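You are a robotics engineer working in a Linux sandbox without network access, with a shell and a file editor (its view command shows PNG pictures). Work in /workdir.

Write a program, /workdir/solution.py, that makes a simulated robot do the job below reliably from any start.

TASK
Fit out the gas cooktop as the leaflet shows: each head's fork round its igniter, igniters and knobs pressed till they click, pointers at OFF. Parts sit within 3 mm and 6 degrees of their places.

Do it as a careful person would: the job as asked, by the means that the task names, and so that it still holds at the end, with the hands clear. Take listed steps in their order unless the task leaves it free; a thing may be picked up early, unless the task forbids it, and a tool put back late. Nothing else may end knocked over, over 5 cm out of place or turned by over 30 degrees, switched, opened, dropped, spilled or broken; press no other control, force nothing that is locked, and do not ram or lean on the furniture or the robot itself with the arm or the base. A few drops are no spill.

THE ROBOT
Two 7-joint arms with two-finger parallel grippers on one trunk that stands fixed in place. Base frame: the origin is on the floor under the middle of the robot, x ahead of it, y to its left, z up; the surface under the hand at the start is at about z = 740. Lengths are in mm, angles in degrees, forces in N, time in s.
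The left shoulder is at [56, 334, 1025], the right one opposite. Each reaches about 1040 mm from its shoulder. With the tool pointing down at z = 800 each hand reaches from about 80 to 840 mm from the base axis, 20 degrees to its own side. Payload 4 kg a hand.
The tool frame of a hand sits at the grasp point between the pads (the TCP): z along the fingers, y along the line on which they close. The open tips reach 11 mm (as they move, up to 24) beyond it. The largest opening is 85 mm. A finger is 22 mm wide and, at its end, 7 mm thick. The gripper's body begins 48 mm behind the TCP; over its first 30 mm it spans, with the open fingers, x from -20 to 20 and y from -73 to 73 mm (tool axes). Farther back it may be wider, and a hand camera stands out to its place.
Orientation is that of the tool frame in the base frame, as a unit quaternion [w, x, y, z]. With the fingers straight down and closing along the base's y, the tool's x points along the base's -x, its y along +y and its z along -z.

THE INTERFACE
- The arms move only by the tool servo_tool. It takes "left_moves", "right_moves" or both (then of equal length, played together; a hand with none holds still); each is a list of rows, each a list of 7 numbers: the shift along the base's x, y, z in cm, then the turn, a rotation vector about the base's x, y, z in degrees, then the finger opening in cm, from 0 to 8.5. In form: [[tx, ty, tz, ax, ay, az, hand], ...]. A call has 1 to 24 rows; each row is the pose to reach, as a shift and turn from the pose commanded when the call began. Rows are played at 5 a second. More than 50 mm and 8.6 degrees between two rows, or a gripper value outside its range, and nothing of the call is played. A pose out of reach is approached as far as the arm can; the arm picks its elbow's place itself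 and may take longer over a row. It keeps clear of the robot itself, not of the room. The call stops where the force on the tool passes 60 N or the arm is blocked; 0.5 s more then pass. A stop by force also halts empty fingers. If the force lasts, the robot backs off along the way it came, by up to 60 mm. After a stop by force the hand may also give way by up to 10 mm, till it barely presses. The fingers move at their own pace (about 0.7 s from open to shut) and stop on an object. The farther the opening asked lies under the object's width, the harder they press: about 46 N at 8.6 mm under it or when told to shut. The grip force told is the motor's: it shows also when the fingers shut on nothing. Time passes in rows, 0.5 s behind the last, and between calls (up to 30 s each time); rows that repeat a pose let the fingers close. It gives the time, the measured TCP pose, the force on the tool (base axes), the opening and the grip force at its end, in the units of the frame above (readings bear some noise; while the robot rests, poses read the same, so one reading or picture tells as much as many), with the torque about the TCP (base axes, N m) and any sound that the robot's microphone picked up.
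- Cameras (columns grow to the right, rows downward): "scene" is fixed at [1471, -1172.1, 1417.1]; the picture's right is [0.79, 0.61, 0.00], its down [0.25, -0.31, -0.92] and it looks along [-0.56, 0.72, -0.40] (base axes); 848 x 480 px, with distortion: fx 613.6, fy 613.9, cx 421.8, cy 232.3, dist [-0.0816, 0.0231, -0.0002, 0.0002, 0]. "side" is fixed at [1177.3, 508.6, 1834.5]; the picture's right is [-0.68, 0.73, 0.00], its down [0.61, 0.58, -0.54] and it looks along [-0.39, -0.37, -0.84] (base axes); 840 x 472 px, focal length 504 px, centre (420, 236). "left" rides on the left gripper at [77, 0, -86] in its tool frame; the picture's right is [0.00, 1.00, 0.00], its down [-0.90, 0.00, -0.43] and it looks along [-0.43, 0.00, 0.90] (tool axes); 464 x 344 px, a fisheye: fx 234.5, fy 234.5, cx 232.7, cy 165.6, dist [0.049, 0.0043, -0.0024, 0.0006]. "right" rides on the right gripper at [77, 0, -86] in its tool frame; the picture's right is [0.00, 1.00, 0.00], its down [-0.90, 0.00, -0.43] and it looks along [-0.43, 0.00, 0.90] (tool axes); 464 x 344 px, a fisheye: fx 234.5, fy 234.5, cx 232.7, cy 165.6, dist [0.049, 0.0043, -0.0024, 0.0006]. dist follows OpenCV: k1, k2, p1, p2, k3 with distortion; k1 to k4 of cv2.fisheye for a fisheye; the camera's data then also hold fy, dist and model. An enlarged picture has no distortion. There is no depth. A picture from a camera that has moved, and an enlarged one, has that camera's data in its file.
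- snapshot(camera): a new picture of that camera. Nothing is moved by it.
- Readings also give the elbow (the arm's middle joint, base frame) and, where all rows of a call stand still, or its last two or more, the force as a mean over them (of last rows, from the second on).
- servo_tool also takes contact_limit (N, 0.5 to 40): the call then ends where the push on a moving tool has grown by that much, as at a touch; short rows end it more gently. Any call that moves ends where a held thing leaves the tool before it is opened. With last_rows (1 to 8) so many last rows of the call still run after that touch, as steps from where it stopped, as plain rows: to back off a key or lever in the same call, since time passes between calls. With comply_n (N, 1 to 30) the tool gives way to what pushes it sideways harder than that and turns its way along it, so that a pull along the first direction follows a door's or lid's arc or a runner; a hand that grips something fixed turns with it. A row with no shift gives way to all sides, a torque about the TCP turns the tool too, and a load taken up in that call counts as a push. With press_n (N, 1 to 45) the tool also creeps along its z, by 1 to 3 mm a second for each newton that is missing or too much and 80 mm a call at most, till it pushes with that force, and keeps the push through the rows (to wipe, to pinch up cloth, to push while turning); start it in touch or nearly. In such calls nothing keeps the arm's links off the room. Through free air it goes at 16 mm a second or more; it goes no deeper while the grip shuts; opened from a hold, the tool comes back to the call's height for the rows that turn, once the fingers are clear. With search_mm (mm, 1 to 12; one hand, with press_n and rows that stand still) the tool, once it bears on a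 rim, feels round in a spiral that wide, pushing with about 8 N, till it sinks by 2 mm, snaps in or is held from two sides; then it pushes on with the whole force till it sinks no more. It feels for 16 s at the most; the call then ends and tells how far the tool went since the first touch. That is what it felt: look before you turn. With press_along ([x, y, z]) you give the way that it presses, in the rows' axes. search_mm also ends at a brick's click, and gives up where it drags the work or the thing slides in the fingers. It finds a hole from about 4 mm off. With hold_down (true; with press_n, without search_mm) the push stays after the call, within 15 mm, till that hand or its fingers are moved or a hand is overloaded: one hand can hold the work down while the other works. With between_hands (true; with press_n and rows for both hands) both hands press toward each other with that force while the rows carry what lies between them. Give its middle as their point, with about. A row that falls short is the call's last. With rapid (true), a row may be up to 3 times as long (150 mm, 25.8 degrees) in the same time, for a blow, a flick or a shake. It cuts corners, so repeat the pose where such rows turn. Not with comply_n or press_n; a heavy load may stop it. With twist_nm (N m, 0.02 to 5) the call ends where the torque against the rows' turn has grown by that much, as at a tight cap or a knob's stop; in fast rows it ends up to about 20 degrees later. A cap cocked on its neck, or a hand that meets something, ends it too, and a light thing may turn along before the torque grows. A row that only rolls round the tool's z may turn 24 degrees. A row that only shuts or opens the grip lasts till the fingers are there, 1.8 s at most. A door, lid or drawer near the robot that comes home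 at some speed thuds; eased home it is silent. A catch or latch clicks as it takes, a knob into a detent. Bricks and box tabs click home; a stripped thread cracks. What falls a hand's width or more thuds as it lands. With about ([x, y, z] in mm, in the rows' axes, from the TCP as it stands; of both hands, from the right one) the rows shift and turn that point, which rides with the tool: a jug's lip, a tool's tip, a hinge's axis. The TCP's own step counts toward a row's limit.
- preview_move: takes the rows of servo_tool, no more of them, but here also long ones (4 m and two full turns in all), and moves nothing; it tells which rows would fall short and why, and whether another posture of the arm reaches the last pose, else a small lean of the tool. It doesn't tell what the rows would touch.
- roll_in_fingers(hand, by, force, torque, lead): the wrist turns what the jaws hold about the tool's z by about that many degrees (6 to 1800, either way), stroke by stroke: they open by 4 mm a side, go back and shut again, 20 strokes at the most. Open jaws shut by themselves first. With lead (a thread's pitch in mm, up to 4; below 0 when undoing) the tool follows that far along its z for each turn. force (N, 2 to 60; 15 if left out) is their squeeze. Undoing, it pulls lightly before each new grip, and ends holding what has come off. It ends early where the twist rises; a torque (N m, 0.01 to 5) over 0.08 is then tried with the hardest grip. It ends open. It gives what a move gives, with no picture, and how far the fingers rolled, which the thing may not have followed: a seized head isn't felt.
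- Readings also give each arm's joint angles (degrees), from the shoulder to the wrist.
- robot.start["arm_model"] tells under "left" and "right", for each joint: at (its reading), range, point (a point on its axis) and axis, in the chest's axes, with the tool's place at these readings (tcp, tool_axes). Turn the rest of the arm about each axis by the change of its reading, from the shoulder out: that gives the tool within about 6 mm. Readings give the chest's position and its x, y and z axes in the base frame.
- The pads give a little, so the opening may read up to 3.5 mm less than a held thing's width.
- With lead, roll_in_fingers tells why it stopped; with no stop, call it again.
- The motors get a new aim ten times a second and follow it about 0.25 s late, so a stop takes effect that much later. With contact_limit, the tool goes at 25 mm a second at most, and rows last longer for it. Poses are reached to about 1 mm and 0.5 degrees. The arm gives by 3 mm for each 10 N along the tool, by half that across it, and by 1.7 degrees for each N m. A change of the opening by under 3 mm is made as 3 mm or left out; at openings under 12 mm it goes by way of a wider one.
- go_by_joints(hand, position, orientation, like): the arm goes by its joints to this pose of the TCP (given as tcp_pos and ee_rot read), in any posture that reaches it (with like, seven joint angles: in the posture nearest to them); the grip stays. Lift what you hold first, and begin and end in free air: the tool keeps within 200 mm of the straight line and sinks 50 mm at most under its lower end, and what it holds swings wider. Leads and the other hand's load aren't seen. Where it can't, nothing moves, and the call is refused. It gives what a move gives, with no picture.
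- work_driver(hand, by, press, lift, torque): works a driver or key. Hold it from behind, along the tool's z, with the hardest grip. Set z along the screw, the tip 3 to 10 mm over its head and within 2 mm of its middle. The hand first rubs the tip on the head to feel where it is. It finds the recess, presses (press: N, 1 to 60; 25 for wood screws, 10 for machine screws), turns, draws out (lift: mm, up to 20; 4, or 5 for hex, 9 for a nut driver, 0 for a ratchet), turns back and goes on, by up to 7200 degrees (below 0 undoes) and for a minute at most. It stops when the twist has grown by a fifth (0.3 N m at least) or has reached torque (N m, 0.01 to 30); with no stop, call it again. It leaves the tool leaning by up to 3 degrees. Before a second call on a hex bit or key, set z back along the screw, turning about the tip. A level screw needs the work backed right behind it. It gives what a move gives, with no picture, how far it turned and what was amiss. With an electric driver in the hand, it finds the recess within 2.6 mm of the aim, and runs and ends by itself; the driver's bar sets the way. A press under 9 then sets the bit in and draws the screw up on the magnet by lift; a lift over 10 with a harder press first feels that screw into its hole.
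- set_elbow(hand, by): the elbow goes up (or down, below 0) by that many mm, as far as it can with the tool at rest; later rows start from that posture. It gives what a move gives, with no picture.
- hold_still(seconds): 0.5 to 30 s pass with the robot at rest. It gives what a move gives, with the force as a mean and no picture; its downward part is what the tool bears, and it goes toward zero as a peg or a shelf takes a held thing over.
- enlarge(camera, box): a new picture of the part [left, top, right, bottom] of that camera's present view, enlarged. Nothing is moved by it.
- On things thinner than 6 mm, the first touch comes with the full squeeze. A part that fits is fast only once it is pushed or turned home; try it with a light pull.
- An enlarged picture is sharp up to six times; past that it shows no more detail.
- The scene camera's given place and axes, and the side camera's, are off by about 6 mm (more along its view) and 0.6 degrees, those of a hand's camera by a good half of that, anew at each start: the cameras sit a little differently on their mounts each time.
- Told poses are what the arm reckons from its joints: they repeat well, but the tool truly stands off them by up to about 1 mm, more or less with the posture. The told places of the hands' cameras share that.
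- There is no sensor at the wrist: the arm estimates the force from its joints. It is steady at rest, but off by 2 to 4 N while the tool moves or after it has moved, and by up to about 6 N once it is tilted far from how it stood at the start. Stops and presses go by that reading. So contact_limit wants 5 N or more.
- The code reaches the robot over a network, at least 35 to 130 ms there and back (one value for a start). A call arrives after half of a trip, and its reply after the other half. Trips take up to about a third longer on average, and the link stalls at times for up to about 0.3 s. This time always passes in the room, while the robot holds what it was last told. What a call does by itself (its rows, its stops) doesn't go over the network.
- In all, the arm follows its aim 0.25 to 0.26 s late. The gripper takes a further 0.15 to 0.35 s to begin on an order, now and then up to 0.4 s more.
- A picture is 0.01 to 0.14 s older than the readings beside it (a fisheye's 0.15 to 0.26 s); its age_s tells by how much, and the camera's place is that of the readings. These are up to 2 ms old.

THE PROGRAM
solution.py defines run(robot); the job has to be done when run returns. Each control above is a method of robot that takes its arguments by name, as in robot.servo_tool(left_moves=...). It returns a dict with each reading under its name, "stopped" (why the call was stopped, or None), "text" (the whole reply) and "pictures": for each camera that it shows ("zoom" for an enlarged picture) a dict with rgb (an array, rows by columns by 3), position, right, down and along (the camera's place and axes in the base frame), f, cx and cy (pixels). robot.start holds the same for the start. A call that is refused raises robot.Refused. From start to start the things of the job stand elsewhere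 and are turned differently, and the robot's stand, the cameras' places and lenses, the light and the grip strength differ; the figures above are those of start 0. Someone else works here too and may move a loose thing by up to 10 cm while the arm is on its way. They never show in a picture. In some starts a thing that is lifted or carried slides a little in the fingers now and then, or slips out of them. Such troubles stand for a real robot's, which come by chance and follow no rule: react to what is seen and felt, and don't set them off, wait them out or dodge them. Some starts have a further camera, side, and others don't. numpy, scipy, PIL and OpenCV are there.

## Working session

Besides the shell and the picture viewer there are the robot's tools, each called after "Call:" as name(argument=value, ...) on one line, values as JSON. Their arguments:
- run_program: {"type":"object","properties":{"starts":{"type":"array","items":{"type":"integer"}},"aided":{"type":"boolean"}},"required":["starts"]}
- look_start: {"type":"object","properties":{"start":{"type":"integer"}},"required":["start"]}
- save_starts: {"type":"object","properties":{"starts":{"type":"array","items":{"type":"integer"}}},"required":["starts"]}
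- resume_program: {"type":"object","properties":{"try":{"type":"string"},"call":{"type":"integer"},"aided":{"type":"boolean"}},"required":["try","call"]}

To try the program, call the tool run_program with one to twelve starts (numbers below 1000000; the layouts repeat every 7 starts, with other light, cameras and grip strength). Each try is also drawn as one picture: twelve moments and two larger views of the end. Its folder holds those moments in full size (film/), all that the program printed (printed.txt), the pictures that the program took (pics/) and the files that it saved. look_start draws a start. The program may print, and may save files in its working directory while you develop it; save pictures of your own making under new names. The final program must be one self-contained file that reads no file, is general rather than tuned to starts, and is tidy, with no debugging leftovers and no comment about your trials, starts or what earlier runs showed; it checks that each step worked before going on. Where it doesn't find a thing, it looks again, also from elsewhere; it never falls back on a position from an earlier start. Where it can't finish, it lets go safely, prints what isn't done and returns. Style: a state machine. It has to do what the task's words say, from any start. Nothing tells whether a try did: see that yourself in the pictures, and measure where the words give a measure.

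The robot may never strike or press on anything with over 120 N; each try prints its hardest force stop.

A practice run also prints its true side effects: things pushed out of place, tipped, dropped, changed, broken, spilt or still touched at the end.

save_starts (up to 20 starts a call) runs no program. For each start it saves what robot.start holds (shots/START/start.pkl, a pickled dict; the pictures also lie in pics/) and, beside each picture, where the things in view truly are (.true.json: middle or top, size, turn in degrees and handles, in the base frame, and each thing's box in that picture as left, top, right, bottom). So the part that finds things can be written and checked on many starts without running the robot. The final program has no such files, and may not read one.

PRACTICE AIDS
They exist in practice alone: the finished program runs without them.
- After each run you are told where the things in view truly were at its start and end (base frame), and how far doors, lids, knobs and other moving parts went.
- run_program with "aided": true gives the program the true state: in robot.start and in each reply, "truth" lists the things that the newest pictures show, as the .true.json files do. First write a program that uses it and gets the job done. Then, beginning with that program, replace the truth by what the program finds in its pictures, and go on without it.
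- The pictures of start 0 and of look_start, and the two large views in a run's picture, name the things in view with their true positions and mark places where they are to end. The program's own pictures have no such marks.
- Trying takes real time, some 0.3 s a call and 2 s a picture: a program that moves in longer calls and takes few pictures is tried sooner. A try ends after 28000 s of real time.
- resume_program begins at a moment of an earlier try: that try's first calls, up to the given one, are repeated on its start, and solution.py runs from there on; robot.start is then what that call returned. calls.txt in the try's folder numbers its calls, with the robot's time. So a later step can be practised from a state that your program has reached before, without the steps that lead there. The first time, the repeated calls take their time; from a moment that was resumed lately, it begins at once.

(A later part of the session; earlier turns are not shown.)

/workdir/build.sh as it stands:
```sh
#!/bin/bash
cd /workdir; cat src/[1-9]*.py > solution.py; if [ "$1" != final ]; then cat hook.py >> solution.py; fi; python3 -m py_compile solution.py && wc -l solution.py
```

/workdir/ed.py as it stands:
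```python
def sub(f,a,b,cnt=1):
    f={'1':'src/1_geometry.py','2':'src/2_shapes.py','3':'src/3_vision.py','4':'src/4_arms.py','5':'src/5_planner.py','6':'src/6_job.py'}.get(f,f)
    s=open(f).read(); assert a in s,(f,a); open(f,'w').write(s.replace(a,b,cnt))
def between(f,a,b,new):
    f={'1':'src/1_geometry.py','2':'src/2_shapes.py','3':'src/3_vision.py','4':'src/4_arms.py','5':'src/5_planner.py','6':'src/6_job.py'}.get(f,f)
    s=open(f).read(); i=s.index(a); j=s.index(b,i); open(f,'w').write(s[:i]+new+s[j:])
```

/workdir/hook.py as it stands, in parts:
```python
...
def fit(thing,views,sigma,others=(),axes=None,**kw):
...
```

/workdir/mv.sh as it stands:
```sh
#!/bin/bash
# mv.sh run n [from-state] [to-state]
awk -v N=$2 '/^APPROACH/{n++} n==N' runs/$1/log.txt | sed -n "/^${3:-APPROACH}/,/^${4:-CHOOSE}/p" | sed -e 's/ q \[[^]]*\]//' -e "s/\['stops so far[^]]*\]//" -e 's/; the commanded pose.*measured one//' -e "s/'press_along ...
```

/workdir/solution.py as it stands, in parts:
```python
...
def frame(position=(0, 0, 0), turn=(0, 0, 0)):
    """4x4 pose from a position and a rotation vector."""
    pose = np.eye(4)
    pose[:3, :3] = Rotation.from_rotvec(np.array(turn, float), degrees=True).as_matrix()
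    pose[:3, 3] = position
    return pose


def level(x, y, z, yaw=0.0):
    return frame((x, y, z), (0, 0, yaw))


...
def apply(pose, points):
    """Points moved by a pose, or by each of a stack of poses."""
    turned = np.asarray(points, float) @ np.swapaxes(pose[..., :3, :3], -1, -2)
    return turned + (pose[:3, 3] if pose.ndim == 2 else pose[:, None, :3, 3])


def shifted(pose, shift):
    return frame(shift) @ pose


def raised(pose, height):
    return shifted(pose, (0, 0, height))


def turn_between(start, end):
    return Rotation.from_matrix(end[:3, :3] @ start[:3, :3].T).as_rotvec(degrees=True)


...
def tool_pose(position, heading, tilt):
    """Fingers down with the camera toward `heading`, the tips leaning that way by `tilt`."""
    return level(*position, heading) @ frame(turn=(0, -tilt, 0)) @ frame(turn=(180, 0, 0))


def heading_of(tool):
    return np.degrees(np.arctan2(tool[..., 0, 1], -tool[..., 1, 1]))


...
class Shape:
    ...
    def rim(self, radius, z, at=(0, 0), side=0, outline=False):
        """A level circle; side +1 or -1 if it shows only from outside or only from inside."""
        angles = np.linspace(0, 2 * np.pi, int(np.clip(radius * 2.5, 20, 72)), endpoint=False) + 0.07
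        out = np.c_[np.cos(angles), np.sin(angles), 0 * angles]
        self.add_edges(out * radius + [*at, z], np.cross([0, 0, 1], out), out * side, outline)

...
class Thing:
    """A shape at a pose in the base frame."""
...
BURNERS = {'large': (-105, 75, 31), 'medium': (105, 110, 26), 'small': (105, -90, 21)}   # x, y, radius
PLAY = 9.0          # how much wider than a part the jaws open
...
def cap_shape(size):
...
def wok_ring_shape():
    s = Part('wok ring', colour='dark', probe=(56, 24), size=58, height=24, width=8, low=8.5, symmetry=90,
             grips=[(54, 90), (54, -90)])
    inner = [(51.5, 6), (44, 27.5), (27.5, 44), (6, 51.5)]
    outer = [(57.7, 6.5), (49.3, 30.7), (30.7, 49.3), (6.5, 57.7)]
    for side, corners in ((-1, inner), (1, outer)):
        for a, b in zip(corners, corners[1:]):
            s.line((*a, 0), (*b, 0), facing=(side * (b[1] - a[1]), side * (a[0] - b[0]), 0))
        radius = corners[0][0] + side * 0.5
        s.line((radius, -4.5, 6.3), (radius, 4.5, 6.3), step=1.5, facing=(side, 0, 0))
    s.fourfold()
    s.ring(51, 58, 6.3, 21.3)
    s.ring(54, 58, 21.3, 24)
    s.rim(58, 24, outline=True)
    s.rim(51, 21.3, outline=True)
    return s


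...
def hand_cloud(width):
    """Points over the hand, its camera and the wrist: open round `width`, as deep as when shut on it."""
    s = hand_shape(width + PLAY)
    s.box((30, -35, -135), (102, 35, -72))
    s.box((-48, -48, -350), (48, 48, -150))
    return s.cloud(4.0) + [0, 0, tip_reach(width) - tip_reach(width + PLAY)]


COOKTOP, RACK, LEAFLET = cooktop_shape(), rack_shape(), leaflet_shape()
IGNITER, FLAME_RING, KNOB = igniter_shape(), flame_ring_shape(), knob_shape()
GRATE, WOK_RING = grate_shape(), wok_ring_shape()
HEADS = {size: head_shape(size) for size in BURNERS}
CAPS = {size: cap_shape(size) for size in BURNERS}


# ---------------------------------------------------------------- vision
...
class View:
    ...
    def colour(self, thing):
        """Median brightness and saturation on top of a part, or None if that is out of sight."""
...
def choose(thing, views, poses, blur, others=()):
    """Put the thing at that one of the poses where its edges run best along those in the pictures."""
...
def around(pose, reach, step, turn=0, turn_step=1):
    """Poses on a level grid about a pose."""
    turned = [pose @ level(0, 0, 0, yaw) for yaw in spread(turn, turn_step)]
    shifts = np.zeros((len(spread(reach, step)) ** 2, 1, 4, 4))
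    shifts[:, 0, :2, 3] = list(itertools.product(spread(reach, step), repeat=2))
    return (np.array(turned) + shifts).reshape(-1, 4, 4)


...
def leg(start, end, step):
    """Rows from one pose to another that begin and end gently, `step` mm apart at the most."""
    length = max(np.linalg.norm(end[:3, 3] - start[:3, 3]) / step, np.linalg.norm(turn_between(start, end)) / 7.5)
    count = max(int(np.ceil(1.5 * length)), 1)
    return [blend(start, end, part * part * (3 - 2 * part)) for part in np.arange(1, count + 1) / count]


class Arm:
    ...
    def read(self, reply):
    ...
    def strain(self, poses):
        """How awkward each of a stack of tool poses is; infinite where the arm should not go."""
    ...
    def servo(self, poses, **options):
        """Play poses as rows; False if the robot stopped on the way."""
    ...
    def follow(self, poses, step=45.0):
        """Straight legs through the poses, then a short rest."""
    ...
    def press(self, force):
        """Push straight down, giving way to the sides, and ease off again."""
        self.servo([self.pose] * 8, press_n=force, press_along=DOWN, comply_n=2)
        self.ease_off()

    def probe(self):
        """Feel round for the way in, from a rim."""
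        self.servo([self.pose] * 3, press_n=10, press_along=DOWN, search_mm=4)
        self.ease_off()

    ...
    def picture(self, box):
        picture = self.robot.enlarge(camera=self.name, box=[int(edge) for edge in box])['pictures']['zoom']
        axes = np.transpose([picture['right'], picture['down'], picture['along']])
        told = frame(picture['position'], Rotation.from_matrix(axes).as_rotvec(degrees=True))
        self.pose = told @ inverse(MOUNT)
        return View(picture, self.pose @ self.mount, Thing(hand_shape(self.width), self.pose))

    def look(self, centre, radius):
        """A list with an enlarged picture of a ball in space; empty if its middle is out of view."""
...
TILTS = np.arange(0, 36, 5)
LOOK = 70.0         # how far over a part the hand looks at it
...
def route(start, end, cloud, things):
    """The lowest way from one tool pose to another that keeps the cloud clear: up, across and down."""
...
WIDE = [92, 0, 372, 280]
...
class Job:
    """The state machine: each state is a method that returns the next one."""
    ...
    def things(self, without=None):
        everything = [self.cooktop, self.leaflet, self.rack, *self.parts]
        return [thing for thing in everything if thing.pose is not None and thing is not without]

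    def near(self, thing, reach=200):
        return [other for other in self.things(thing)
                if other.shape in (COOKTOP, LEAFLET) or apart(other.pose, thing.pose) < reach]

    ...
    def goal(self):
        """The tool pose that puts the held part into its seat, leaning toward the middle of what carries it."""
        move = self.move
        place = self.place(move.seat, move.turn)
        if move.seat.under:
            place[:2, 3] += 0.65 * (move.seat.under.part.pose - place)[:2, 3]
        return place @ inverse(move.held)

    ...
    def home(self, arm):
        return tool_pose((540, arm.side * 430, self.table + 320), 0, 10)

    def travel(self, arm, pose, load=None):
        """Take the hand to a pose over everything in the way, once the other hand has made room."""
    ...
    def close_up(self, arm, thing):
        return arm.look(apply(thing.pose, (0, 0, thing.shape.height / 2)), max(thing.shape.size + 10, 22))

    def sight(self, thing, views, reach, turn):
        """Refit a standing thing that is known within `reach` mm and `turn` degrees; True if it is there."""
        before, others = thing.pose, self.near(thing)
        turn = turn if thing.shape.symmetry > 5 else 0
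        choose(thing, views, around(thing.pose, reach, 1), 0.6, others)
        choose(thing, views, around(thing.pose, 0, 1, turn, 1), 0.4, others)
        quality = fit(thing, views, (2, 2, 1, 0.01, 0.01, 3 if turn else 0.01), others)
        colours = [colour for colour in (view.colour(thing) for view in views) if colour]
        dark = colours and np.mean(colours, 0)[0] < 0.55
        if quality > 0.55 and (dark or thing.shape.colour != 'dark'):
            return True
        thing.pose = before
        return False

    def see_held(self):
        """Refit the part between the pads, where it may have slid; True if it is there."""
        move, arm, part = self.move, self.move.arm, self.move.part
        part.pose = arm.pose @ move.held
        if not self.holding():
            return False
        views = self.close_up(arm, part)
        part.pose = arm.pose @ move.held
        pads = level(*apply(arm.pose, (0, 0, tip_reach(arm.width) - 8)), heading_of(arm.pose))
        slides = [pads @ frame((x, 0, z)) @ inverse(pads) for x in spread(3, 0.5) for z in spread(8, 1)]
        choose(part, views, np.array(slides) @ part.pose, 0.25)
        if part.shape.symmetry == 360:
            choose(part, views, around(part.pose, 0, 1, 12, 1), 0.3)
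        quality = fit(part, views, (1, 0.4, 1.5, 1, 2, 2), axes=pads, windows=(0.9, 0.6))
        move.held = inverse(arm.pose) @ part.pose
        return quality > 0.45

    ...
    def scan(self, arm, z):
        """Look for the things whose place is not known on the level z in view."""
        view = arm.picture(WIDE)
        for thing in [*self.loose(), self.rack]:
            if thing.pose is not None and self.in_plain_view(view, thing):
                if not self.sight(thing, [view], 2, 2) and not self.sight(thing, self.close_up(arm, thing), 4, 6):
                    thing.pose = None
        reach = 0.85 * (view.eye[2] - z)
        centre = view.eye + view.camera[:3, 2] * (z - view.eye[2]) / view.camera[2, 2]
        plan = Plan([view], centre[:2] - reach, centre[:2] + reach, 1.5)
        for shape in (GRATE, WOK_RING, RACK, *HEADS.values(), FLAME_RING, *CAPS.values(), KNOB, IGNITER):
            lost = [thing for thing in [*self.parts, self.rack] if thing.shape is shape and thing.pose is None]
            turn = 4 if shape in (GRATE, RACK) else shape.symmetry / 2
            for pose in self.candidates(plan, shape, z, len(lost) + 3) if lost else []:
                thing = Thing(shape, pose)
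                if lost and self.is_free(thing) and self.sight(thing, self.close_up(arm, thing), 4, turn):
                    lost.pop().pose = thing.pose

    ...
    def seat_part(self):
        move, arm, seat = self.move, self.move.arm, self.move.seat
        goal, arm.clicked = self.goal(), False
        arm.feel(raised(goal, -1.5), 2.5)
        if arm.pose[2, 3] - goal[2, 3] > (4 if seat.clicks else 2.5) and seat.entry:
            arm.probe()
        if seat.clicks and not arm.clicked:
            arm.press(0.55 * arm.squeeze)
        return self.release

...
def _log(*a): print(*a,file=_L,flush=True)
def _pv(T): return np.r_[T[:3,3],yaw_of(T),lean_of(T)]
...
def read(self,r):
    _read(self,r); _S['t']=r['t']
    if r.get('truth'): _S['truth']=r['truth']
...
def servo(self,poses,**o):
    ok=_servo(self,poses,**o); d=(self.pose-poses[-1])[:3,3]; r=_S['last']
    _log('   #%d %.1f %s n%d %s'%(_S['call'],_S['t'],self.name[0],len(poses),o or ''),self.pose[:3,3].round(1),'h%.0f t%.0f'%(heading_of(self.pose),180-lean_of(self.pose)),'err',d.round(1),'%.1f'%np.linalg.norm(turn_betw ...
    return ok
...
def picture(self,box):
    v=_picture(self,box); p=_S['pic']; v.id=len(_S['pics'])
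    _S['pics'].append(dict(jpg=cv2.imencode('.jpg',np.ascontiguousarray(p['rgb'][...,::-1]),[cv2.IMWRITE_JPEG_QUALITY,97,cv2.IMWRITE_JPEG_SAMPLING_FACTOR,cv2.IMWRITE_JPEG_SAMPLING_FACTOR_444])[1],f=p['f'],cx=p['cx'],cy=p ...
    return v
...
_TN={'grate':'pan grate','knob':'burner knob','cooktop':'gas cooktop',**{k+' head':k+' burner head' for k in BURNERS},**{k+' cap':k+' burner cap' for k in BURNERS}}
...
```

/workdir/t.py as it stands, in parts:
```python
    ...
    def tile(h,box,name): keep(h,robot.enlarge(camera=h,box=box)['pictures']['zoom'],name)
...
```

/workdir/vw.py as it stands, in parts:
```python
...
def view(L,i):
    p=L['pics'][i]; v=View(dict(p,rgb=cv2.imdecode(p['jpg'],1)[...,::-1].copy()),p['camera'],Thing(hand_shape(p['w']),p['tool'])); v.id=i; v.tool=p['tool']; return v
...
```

```bash
cd /workdir && ./mv.sh 012_start16 6 GRASP PUT | tail -6;  ./mv.sh 012_start16 11 GRASP PUT | tail -7; ./mv.sh 012_start17 11 APPROACH PUT;  ./mv.sh 012_start17 20 GRASP PUT | tail -6
```

```text
 #167 265.1 r n6 [ 570.4 -282.3 789.8] h50 t15 err [ 0.8 -0. -1.4] 0.4 F [-0.2 -0.2 1.7] w 51.6 0.1 
 #168 266.5 r n4 [ 569.6 -283.4 782.1] h49 t15 err [-0. -1.1 0.9] 0.4 F [-2.8 -1.6 2.6] w 51.6 0.0 
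 #169 268.1 r n5 {cl: 8} [ 568.7 -281.4 765.6] h49 t15 err [-0.9 0.9 -1.1] 0.4 F [-1.5 -0.5 2.5] w 51.6 0.0 
 #170 270.0 r n1 [ 569.1 -282. 766.8] h50 t15 err [ 0.4 -0.6 1.2] 0.5 F [ 0.4 -2.7 0.7] w 41.5 38.6 
 #171 271.8 r n8 [ 570.2 -282.5 786.1] h49 t15 err [ 0.6 -0.2 -0.6] 0.4 F [-0.8 -1. 1.4] w 29.6 1.2 stopped in row 7 (right hand): the held thing left the tool 
PUT_BACK t=272 real=288
 #266 417.2 r n8 [ 419.1 -286.4 782.4] h-70 t5 err [ 0.5 -0.1 -0.1] 0.2 F [-1.1 -2.8 -0.1] w 65.2 38.5 
 fit101 large cap v[105] q0.91 [ 419.6 -286.5 760.5 89.5 0.2] | vs truth [-0.4 1.5 1. ] yaw -1.5 tilt 0
 held True [-0.87 -0.29 -1.1 -0.09 0. -0.31]
CARRY t=417 real=429
 #268 421.6 r n24 [ 519.6 -163.8 858. ] h3 t5 err [-25.6 -31.6 -8. ] 17.8 F [-0.4 -2.2 0.5] w 0.0 23.7 stopped in row 16 (right hand): the held thing left the tool 
 held False [-0.87 -0.29 -1.1 -0.09 0. -0.31]
PUT_BACK t=422 real=434
APPROACH t=384 real=400 small knob knob left cost 2.8
 #259 388.1 l n13 [875.8 371.6 838.6] h-35 t35 err [-0.1 0.1 0.9] 0.2 F [0.6 2. 0.2] w 45.2 0.0 
 fit101 knob v[103] q1.00 [883.7 366.8 738.8 76.9 0. ] | vs truth [-0.3 -0.2 -0.7] yaw -0.1 tilt 0
GRASP t=388 real=403
 #261 390.0 l n6 [876.7 372.3 804.1] h-36 t35 err [0.3 0.2 0.9] 0.5 F [ 0.1 3.1 -0.2] w 45.2 0.1 
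 #262 391.4 l n4 [876.2 372.2 793.2] h-35 t35 err [-0.2 0.1 0. ] 0.3 F [ 1.3 2.2 -0.4] w 45.2 0.1 
 #263 393.4 l n7 {cl: 8} [876.5 372.3 766.7] h-35 t35 err [0.1 0.2 0. ] 0.2 F [1.6 3.1 0.9] w 45.2 0.1 
 #264 394.7 l n1 [876.5 372.2 767. ] h-35 t35 err [ 0. -0.1 0.3] 0.1 F [1.5 3.1 0.9] w 0.0 40.5 
PUT_BACK t=395 real=407
 held True [-0.51 0.37 -0.36 0.05 0.58 0.42]
CARRY t=706 real=763
 #468 708.2 l n4 [718.8 502.9 867.4] h33 t10 err [-0.5 0.7 1.1] 0.1 F [-0.1 0.4 -4.7] w 6.6 49.8 
 #469 710.5 l n32 [677.1 346.6 874.4] h10 t10 err [131.4 479.5 -27.1] 70.0 F [ 0.6 1.2 -0.8] w 0.0 40.0 thud stopped in row 10 (left hand): the held thing left the tool 
 held False [-0.51 0.37 -0.36 0.05 0.58 0.42]
PUT_BACK t=710 real=767
```

```bash
cd /workdir && cat > st1.py <<'EOF'
import re,sys,glob,collections,numpy as np
R=collections.defaultdict(list)
for d in sys.argv[1:]:
  for f in glob.glob(f'runs/{d}*/log.txt'):
    st=''
    for l in open(f):
        if re.match(r'[A-Z_]+ t=',l): st=l.split()[0]
        m=re.match(r'\s+fit(\d+) ([a-z ]+) v\[(.*?)\] q([\d.]+) \[(.*?)\] \| vs truth \[(.*?)\] yaw (\S+)',l)
        if m:
            e=np.array(m[6].split(),float); n=m[2].split()[-1] if 'ring' not in m[2] else m[2]
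            R[st,n].append((float(m[4]),*e,float(m[7]),f.split('/')[1][4:]+':'+m[1]))
for (st,n),v in sorted(R.items()):
    if st in('SET_UP','FIND_COOKTOP'): continue
    ok=[x for x in v if np.hypot(x[1],x[2])<8]; bad=[x for x in v if np.hypot(x[1],x[2])>=8]
    a=np.array([x[:5] for x in ok]) if ok else np.zeros((1,5))
    print('%-9s %-10s n%3d q min %.2f p10 %.2f med %.2f | err mean %s sd %s max %s'%(st,n,len(ok),a[:,0].min(),np.percentile(a[:,0],10),np.median(a[:,0]),a[:,1:4].mean(0).round(1),a[:,1:4].std(0).round(1),np.abs(a[:,1:4]).max(0).round(1)), ('| wrong q '+' '.join('%.2f'%q for q in sorted([x[0] for x in bad])[::-1][:4])) if bad and n not in('igniter','knob') else '')
EOF
python3 st1.py 012
```

```text
ALIGN     cap        n  5 q min 0.76 p10 0.78 med 0.83 | err mean [-0.5 -0.2 -0.6] sd [0.6 0.5 0.8] max [1.6 1.  1.4] 
ALIGN     flame ring n  2 q min 0.93 p10 0.93 med 0.93 | err mean [-0.6  0.2 -0.4] sd [0.  0.7 0.2] max [0.7 0.9 0.7] 
ALIGN     grate      n  4 q min 0.48 p10 0.49 med 0.67 | err mean [-0.4 -0.6 -2.5] sd [1.5 0.5 2.7] max [2.  1.2 5.3] 
ALIGN     head       n 10 q min 0.74 p10 0.76 med 0.84 | err mean [-1.2  0.4  0.4] sd [0.6 0.8 0.8] max [2.1 1.5 1.6] 
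ALIGN     igniter    n  8 q min 0.93 p10 0.94 med 0.98 | err mean [-0.6  0.  -0.8] sd [0.5 0.4 0.4] max [1.5 0.5 1.5] 
ALIGN     knob       n  3 q min 0.93 p10 0.93 med 0.94 | err mean [-0.9 -0.5 -0.5] sd [0.8 0.  0.7] max [2.  0.5 1.3] 
ALIGN     wok ring   n  1 q min 0.86 p10 0.86 med 0.86 | err mean [ 0.4  0.4 -1.7] sd [0. 0. 0.] max [0.4 0.4 1.7] 
APPROACH  cap        n  6 q min 0.76 p10 0.79 med 0.89 | err mean [-0.3  0.2  0.6] sd [0.5 0.4 0.6] max [1.2 1.  1.5] 
APPROACH  flame ring n  2 q min 0.97 p10 0.97 med 0.98 | err mean [-0.4 -0.7 -0.8] sd [0.  0.1 0.3] max [0.5 0.8 1.1] 
APPROACH  grate      n  3 q min 0.90 p10 0.92 med 1.00 | err mean [-1.3 -0.2 -0.1] sd [1.2 0.3 0.6] max [2.3 0.6 0.9] 
APPROACH  head       n 11 q min 0.90 p10 0.93 med 0.97 | err mean [-0.9  0.4  0. ] sd [0.7 0.9 1. ] max [2.1 1.3 2.5] | wrong q 0.69 0.69 0.69 0.69
APPROACH  igniter    n  8 q min 0.88 p10 0.89 med 0.91 | err mean [-1.2 -0.2 -1.7] sd [0.5 0.3 0.5] max [1.9 0.6 2.5] 
APPROACH  knob       n  4 q min 0.96 p10 0.96 med 0.98 | err mean [-0.5 -0.2 -0.3] sd [0.9 0.4 0.6] max [2.  0.8 0.8] 
APPROACH  wok ring   n  2 q min 0.91 p10 0.91 med 0.92 | err mean [-0.5 -1.  -2.1] sd [0.2 0.1 0.1] max [0.7 1.2 2.2] 
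CARRY     cap        n  5 q min 0.82 p10 0.84 med 0.88 | err mean [-0.4 -0.3 -0.3] sd [0.5 0.5 0.6] max [1.4 0.8 1.1] 
CARRY     cooktop    n 38 q min 0.80 p10 0.84 med 0.94 | err mean [-0.9  0.2 -0.7] sd [0.6 0.5 0.8] max [2.1 1.4 2.1] 
CARRY     flame ring n  3 q min 0.93 p10 0.93 med 0.95 | err mean [-0.5 -0.1  0.1] sd [0.9 0.4 0.9] max [1.8 0.5 1.3] 
CARRY     grate      n  4 q min 0.51 p10 0.60 med 0.82 | err mean [-0.3 -0.5  0. ] sd [1.4 0.3 0.4] max [1.9 0.8 0.7] 
CARRY     head       n 16 q min 0.68 p10 0.77 med 0.88 | err mean [-0.9  0.1 -0.5] sd [0.6 0.7 0.9] max [2.1 1.3 1.9] 
CARRY     igniter    n  8 q min 0.93 p10 0.94 med 0.98 | err mean [-0.6  0.  -1.1] sd [0.3 0.5 0.6] max [1.  0.9 1.9] 
CARRY     knob       n  3 q min 0.96 p10 0.96 med 0.97 | err mean [-0.5 -0.2 -0.5] sd [0.8 0.2 0.7] max [1.6 0.4 1.1] 
CARRY     wok ring   n  1 q min 0.89 p10 0.89 med 0.89 | err mean [ 0.   0.6 -2.2] sd [0. 0. 0.] max [0.  0.6 2.2] 
CHECK     cap        n  5 q min 0.66 p10 0.69 med 0.75 | err mean [-0.6  0.1 -0.5] sd [0.7 0.4 0.5] max [1.7 0.7 1. ] 
CHECK     flame ring n  2 q min 0.93 p10 0.94 med 0.96 | err mean [-0.1 -0.1  0.2] sd [0.1 0.  0.2] max [0.2 0.1 0.4] 
CHECK     grate      n  3 q min 0.91 p10 0.92 med 0.94 | err mean [-1.4 -0.6 -0.1] sd [0.6 0.2 0.5] max [2.  0.9 0.9] 
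CHECK     head       n 10 q min 0.78 p10 0.83 med 0.89 | err mean [-1.   0.4 -0.3] sd [0.8 0.8 0.7] max [2.1 2.2 1.9] 
CHECK     igniter    n  8 q min 0.85 p10 0.88 med 0.90 | err mean [-0.4  0.3 -0.6] sd [0.4 0.4 0.4] max [1.1 1.  1.4] 
CHECK     knob       n  4 q min 0.96 p10 0.97 med 1.00 | err mean [-1.  -0.8 -0.6] sd [0.8 0.3 0.5] max [2.  1.  1.4] 
CHECK     wok ring   n  1 q min 0.82 p10 0.82 med 0.82 | err mean [ 0.1  0.2 -2.1] sd [0. 0. 0.] max [0.1 0.2 2.1] 
GRASP     cap        n  6 q min 0.83 p10 0.84 med 0.88 | err mean [-0.4  0.2 -0.4] sd [0.5 0.6 0.8] max [1.1 1.5 1.2] 
GRASP     flame ring n  2 q min 0.97 p10 0.97 med 0.97 | err mean [-0.2 -0.2 -0.6] sd [0.4 0.2 0.5] max [0.7 0.4 1.1] 
GRASP     grate      n  3 q min 0.87 p10 0.87 med 0.88 | err mean [-1.4 -0.4  0.2] sd [0.7 0.5 0.5] max [2.1 0.7 0.6] 
GRASP     head       n 10 q min 0.78 p10 0.85 med 0.88 | err mean [-1.   0.1  0. ] sd [0.8 0.7 0.9] max [2.2 1.3 1.9] 
GRASP     igniter    n  8 q min 0.93 p10 0.94 med 0.97 | err mean [-0.9 -0.2 -1. ] sd [0.5 0.5 0.5] max [1.6 0.7 2.1] 
GRASP     knob       n  3 q min 0.94 p10 0.95 med 0.97 | err mean [-0.7 -0.6 -0.7] sd [0.7 0.3 0.4] max [1.6 0.9 1. ] 
GRASP     wok ring   n  2 q min 0.92 p10 0.92 med 0.93 | err mean [-0.2 -0.4 -2. ] sd [0.  0.2 0.1] max [0.2 0.6 2.1] 
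SEARCH    cap        n 32 q min 0.36 p10 0.54 med 0.73 | err mean [-0.4 -0.1  1.3] sd [1.  1.1 1.4] max [3.2 4.1 3.7] | wrong q 0.42 0.35 0.32 0.28
SEARCH    flame ring n  8 q min 0.94 p10 0.97 med 1.00 | err mean [-0.6 -0.4 -1.3] sd [0.3 0.4 0.5] max [1.2 1.2 2.2] | wrong q 0.30
SEARCH    grate      n 38 q min 0.00 p10 0.86 med 0.92 | err mean [-0.3  0.2  0.2] sd [1.2 0.6 0.6] max [3.  1.7 1.4] 
SEARCH    head       n 38 q min 0.81 p10 0.83 med 0.88 | err mean [-0.4  0.4  0.3] sd [1.6 0.8 0.5] max [2.9 2.  1.1] | wrong q 0.72 0.72 0.71 0.71
SEARCH    igniter    n 22 q min 0.44 p10 0.49 med 0.75 | err mean [-0.3 -1.7 -3.1] sd [1.  0.6 0.6] max [1.8 3.  4.2] 
SEARCH    knob       n 18 q min 0.00 p10 0.71 med 0.89 | err mean [-1.1 -0.3  0. ] sd [0.8 0.5 0.3] max [2.7 1.1 0.6] 
SEARCH    wok ring   n 13 q min 0.76 p10 0.81 med 0.85 | err mean [-0.6 -0.2 -2.9] sd [0.7 0.7 0.4] max [1.9 1.2 3.5] 
```

View /workdir/runs/012_start16/film.png

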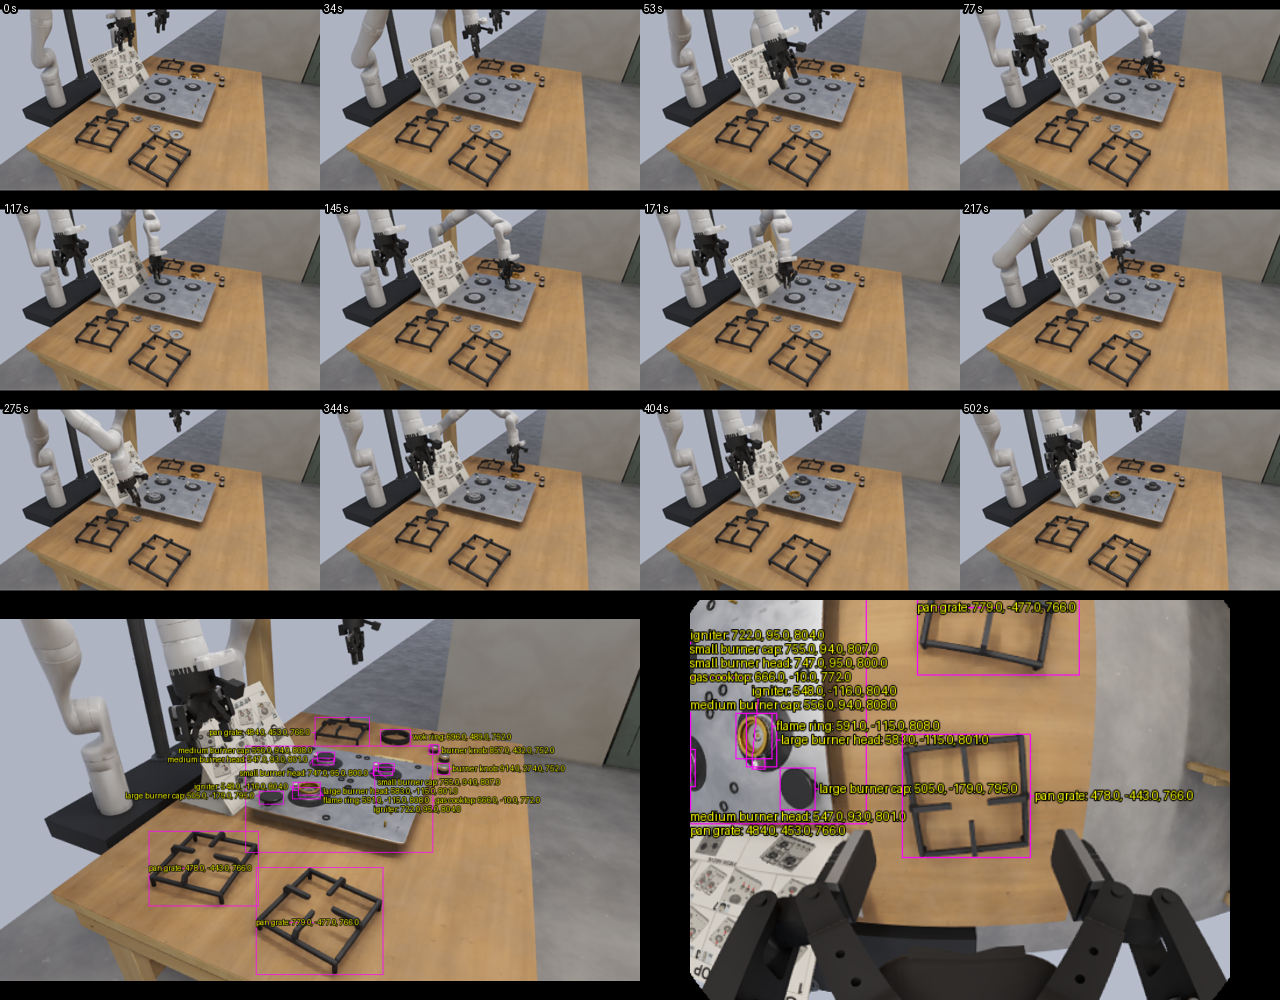

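```bash
cd /workdir && python3 - <<'EOF'
from ed import *
between('6','    def sight','    def see_held','''    def sight(self, thing, views, reach, turn):
        """Refit a standing thing that is known within `reach` mm and `turn` degrees.

        Returns how well it matches, or 0 if it is not there."""
        before, others = thing.pose, self.near(thing)
        turn = turn if thing.shape.symmetry > 5 else 0
        choose(thing, views, around(thing.pose, reach, 1), 0.6, others)
        choose(thing, views, around(thing.pose, 0, 1, turn, 1), 0.4, others)
        quality = fit(thing, views, (2, 2, 1, 0.01, 0.01, 3 if turn else 0.01), others)
        colours = [colour for colour in (view.colour(thing) for view in views) if colour]
        dark = colours and np.mean(colours, 0)[0] < 0.55
        if quality > 0.55 and (dark or thing.shape.colour != 'dark'):
            return quality
        thing.pose = before
        return 0

    def recognise(self, arm, thing):
        """Whether a thing is at about its pose, and fits there better than the others of its kind."""
        shape, pose = thing.shape, thing.pose
        views, turn = self.close_up(arm, thing), 4 if shape in (GRATE, RACK) else shape.symmetry / 2
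        rivals = [rival for kind in KINDS if shape in kind for rival in kind if rival is not shape]
        quality = self.sight(thing, views, 4, turn)
        return quality and all(self.sight(Thing(rival, pose), views, 7, 180) < quality for rival in rivals)

''')
sub('6',"""            turn = 4 if shape in (GRATE, RACK) else shape.symmetry / 2
            for pose in self.candidates""","""            for pose in self.candidates""")
sub('6',"self.sight(thing, self.close_up(arm, thing), 4, turn):\n                    lost.pop()","self.recognise(arm, thing):\n                    lost.pop()")
sub('2',"CAPS = {size: cap_shape(size) for size in BURNERS}\n","CAPS = {size: cap_shape(size) for size in BURNERS}\nKINDS = [[*HEADS.values(), FLAME_RING], [*CAPS.values()]]     # parts that could be mistaken for each other\n")
sub('6',"""        if arm.pose[2, 3] - goal[2, 3] > (4 if seat.clicks else 2.5) and seat.entry:
            arm.probe()
""","""        for remedy in (lambda: arm.press(8), arm.probe):
            if seat.entry and arm.pose[2, 3] - goal[2, 3] > (3.5 if seat.clicks else 2.5):
                remedy()
""")
sub('2',"""    s.rim(58, 24, outline=True)
    s.rim(51, 21.3, outline=True)""","""    s.rim(58, 24, outline=True)
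    s.rim(51, 21.3, outline=True)""")
EOF
cat > exp/drop.py <<'EOF'

# ======== drop experiment
import random
_rng=random.Random(); _D=[]
def _tt(part,near):
    T=[t for t in _S['truth'] if t['name']==_TN.get(part.shape.name,part.shape.name)]
    return T
_carry=Job.carry
def carry(self):
    move,arm,part,seat=self.move,self.move.arm,self.move.part,self.move.seat
    T0=_tt(part,0); k=int(np.argmin([np.linalg.norm(np.array(t['centre'][:2])-part.pose[:2,3]) for t in T0]))
    listed=np.linalg.norm(np.array(T0[k]['centre'][:2])-part.pose[:2,3])<15
    if not listed or self.tries[part]>2 or _rng.random()>(0.9 if self.tries[part]==1 else 0.5): return _carry(self)
    other=self.arms[arm is self.arms[0]]
    if other.pose[1,3]*other.side<400 or other.pose[2,3]<self.table+280: other.follow(route(other.pose,self.home(other),hand_cloud(other.opening-PLAY),self.things()))
    heading=np.radians(heading_of(self.goal())); back=0 if part.shape.size>50 else part.shape.width/2+14
    pose=shifted(self.goal(),(-back*np.cos(heading),-back*np.sin(heading),seat.entry+30))
    cloud=np.vstack([hand_cloud(arm.width-PLAY),apply(move.held,part.shape.cloud(8))])
    rows=[];last=arm.pose
    for p in route(arm.pose,pose,cloud,self.things(part)): rows+=leg(last,p,35); last=p
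    n=_rng.randrange(len(rows)); rows=(rows+[last]*4)[:n+4]
    if len(rows)>24: arm.servo(rows[:-12]); n-=len(rows)-12; rows=rows[-12:]
    R=[np.r_[(p-arm.pose)[:3,3]/10,turn_between(arm.pose,p),0 if i<n else min(8.5,part.shape.width/10+2)].tolist() for i,p in enumerate(rows)]
    arm.read(self.robot.servo_tool(**{arm.name+'_moves':R})); arm.opening=min(85,part.shape.width+20)
    at=rows[n+1]@move.held; arm.follow([raised(arm.pose,LOOK)]); arm.opening=85.
    def over(x,y,z,dy=0):
        h=np.degrees(np.arctan2(y-arm.shoulder[1],x-arm.shoulder[0]))
        P=np.array([tool_pose((x,y,z),h,t)@frame((-b,dy,0)) for t in TILTS for b in (0,40,80)])
        return P[np.argmin(arm.strain(P)+np.tile([0,.5,1.5],len(TILTS)))]
    part.pose=None; V=[]
    for dy in (-45,45):
        self.travel(arm,over(*at[:2,3],self.table+230,dy)); V.append(arm.picture(WIDE).id)
    t=min(_tt(part,0),key=lambda t:min([np.linalg.norm(np.array(t['centre'])-o['centre']) for j,o in enumerate(T0) if j!=k]+[1e3])<2 or -1)
    c=np.array(t['centre'],float); C=[]
    if c[2]>700 and abs(c[1])<700:
        for dy in (-35,35):
            self.travel(arm,over(c[0],c[1],c[2]+(110 if part.shape.size<60 else 150),dy)); C+=[v.id for v in arm.look(c,part.shape.size+25)]
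    _log('DROP',part.shape.name,'from',_pv(at).round(0),'to',c,'yaw',t['yaw'],'tilt',t.get('tilt'),'size',t['size'],V,C)
    _D.append(dict(name=part.shape.name,at=at,truth=t,wide=V,close=C,things=[(o.shape.name,o.pose) for o in self.things()])); _pk.dump(_D,open('drops.pkl','wb'))
    if c[2]>700 and t.get('tilt',0)<6:
        part.pose=level(c[0],c[1],c[2]-part.shape.height/2,t['yaw'])@level(0,-8.5 if 'head' in part.shape.name else 0,0); return self.choose_move
    self.parts.remove(part); dead=[s for s in self.seats if s.shape is part.shape and not s.part][:1]
    for _ in range(2): dead+=[s for s in self.seats if s.under in dead and s not in dead]
    self.steps=[[s for s in st if s not in dead] for st in self.steps]; self.seats=[s for s in self.seats if s not in dead]
    return self.choose_move
Job.carry=carry
EOF
./build.sh && cat exp/drop.py >> solution.py
```

```text
1322 solution.py
```

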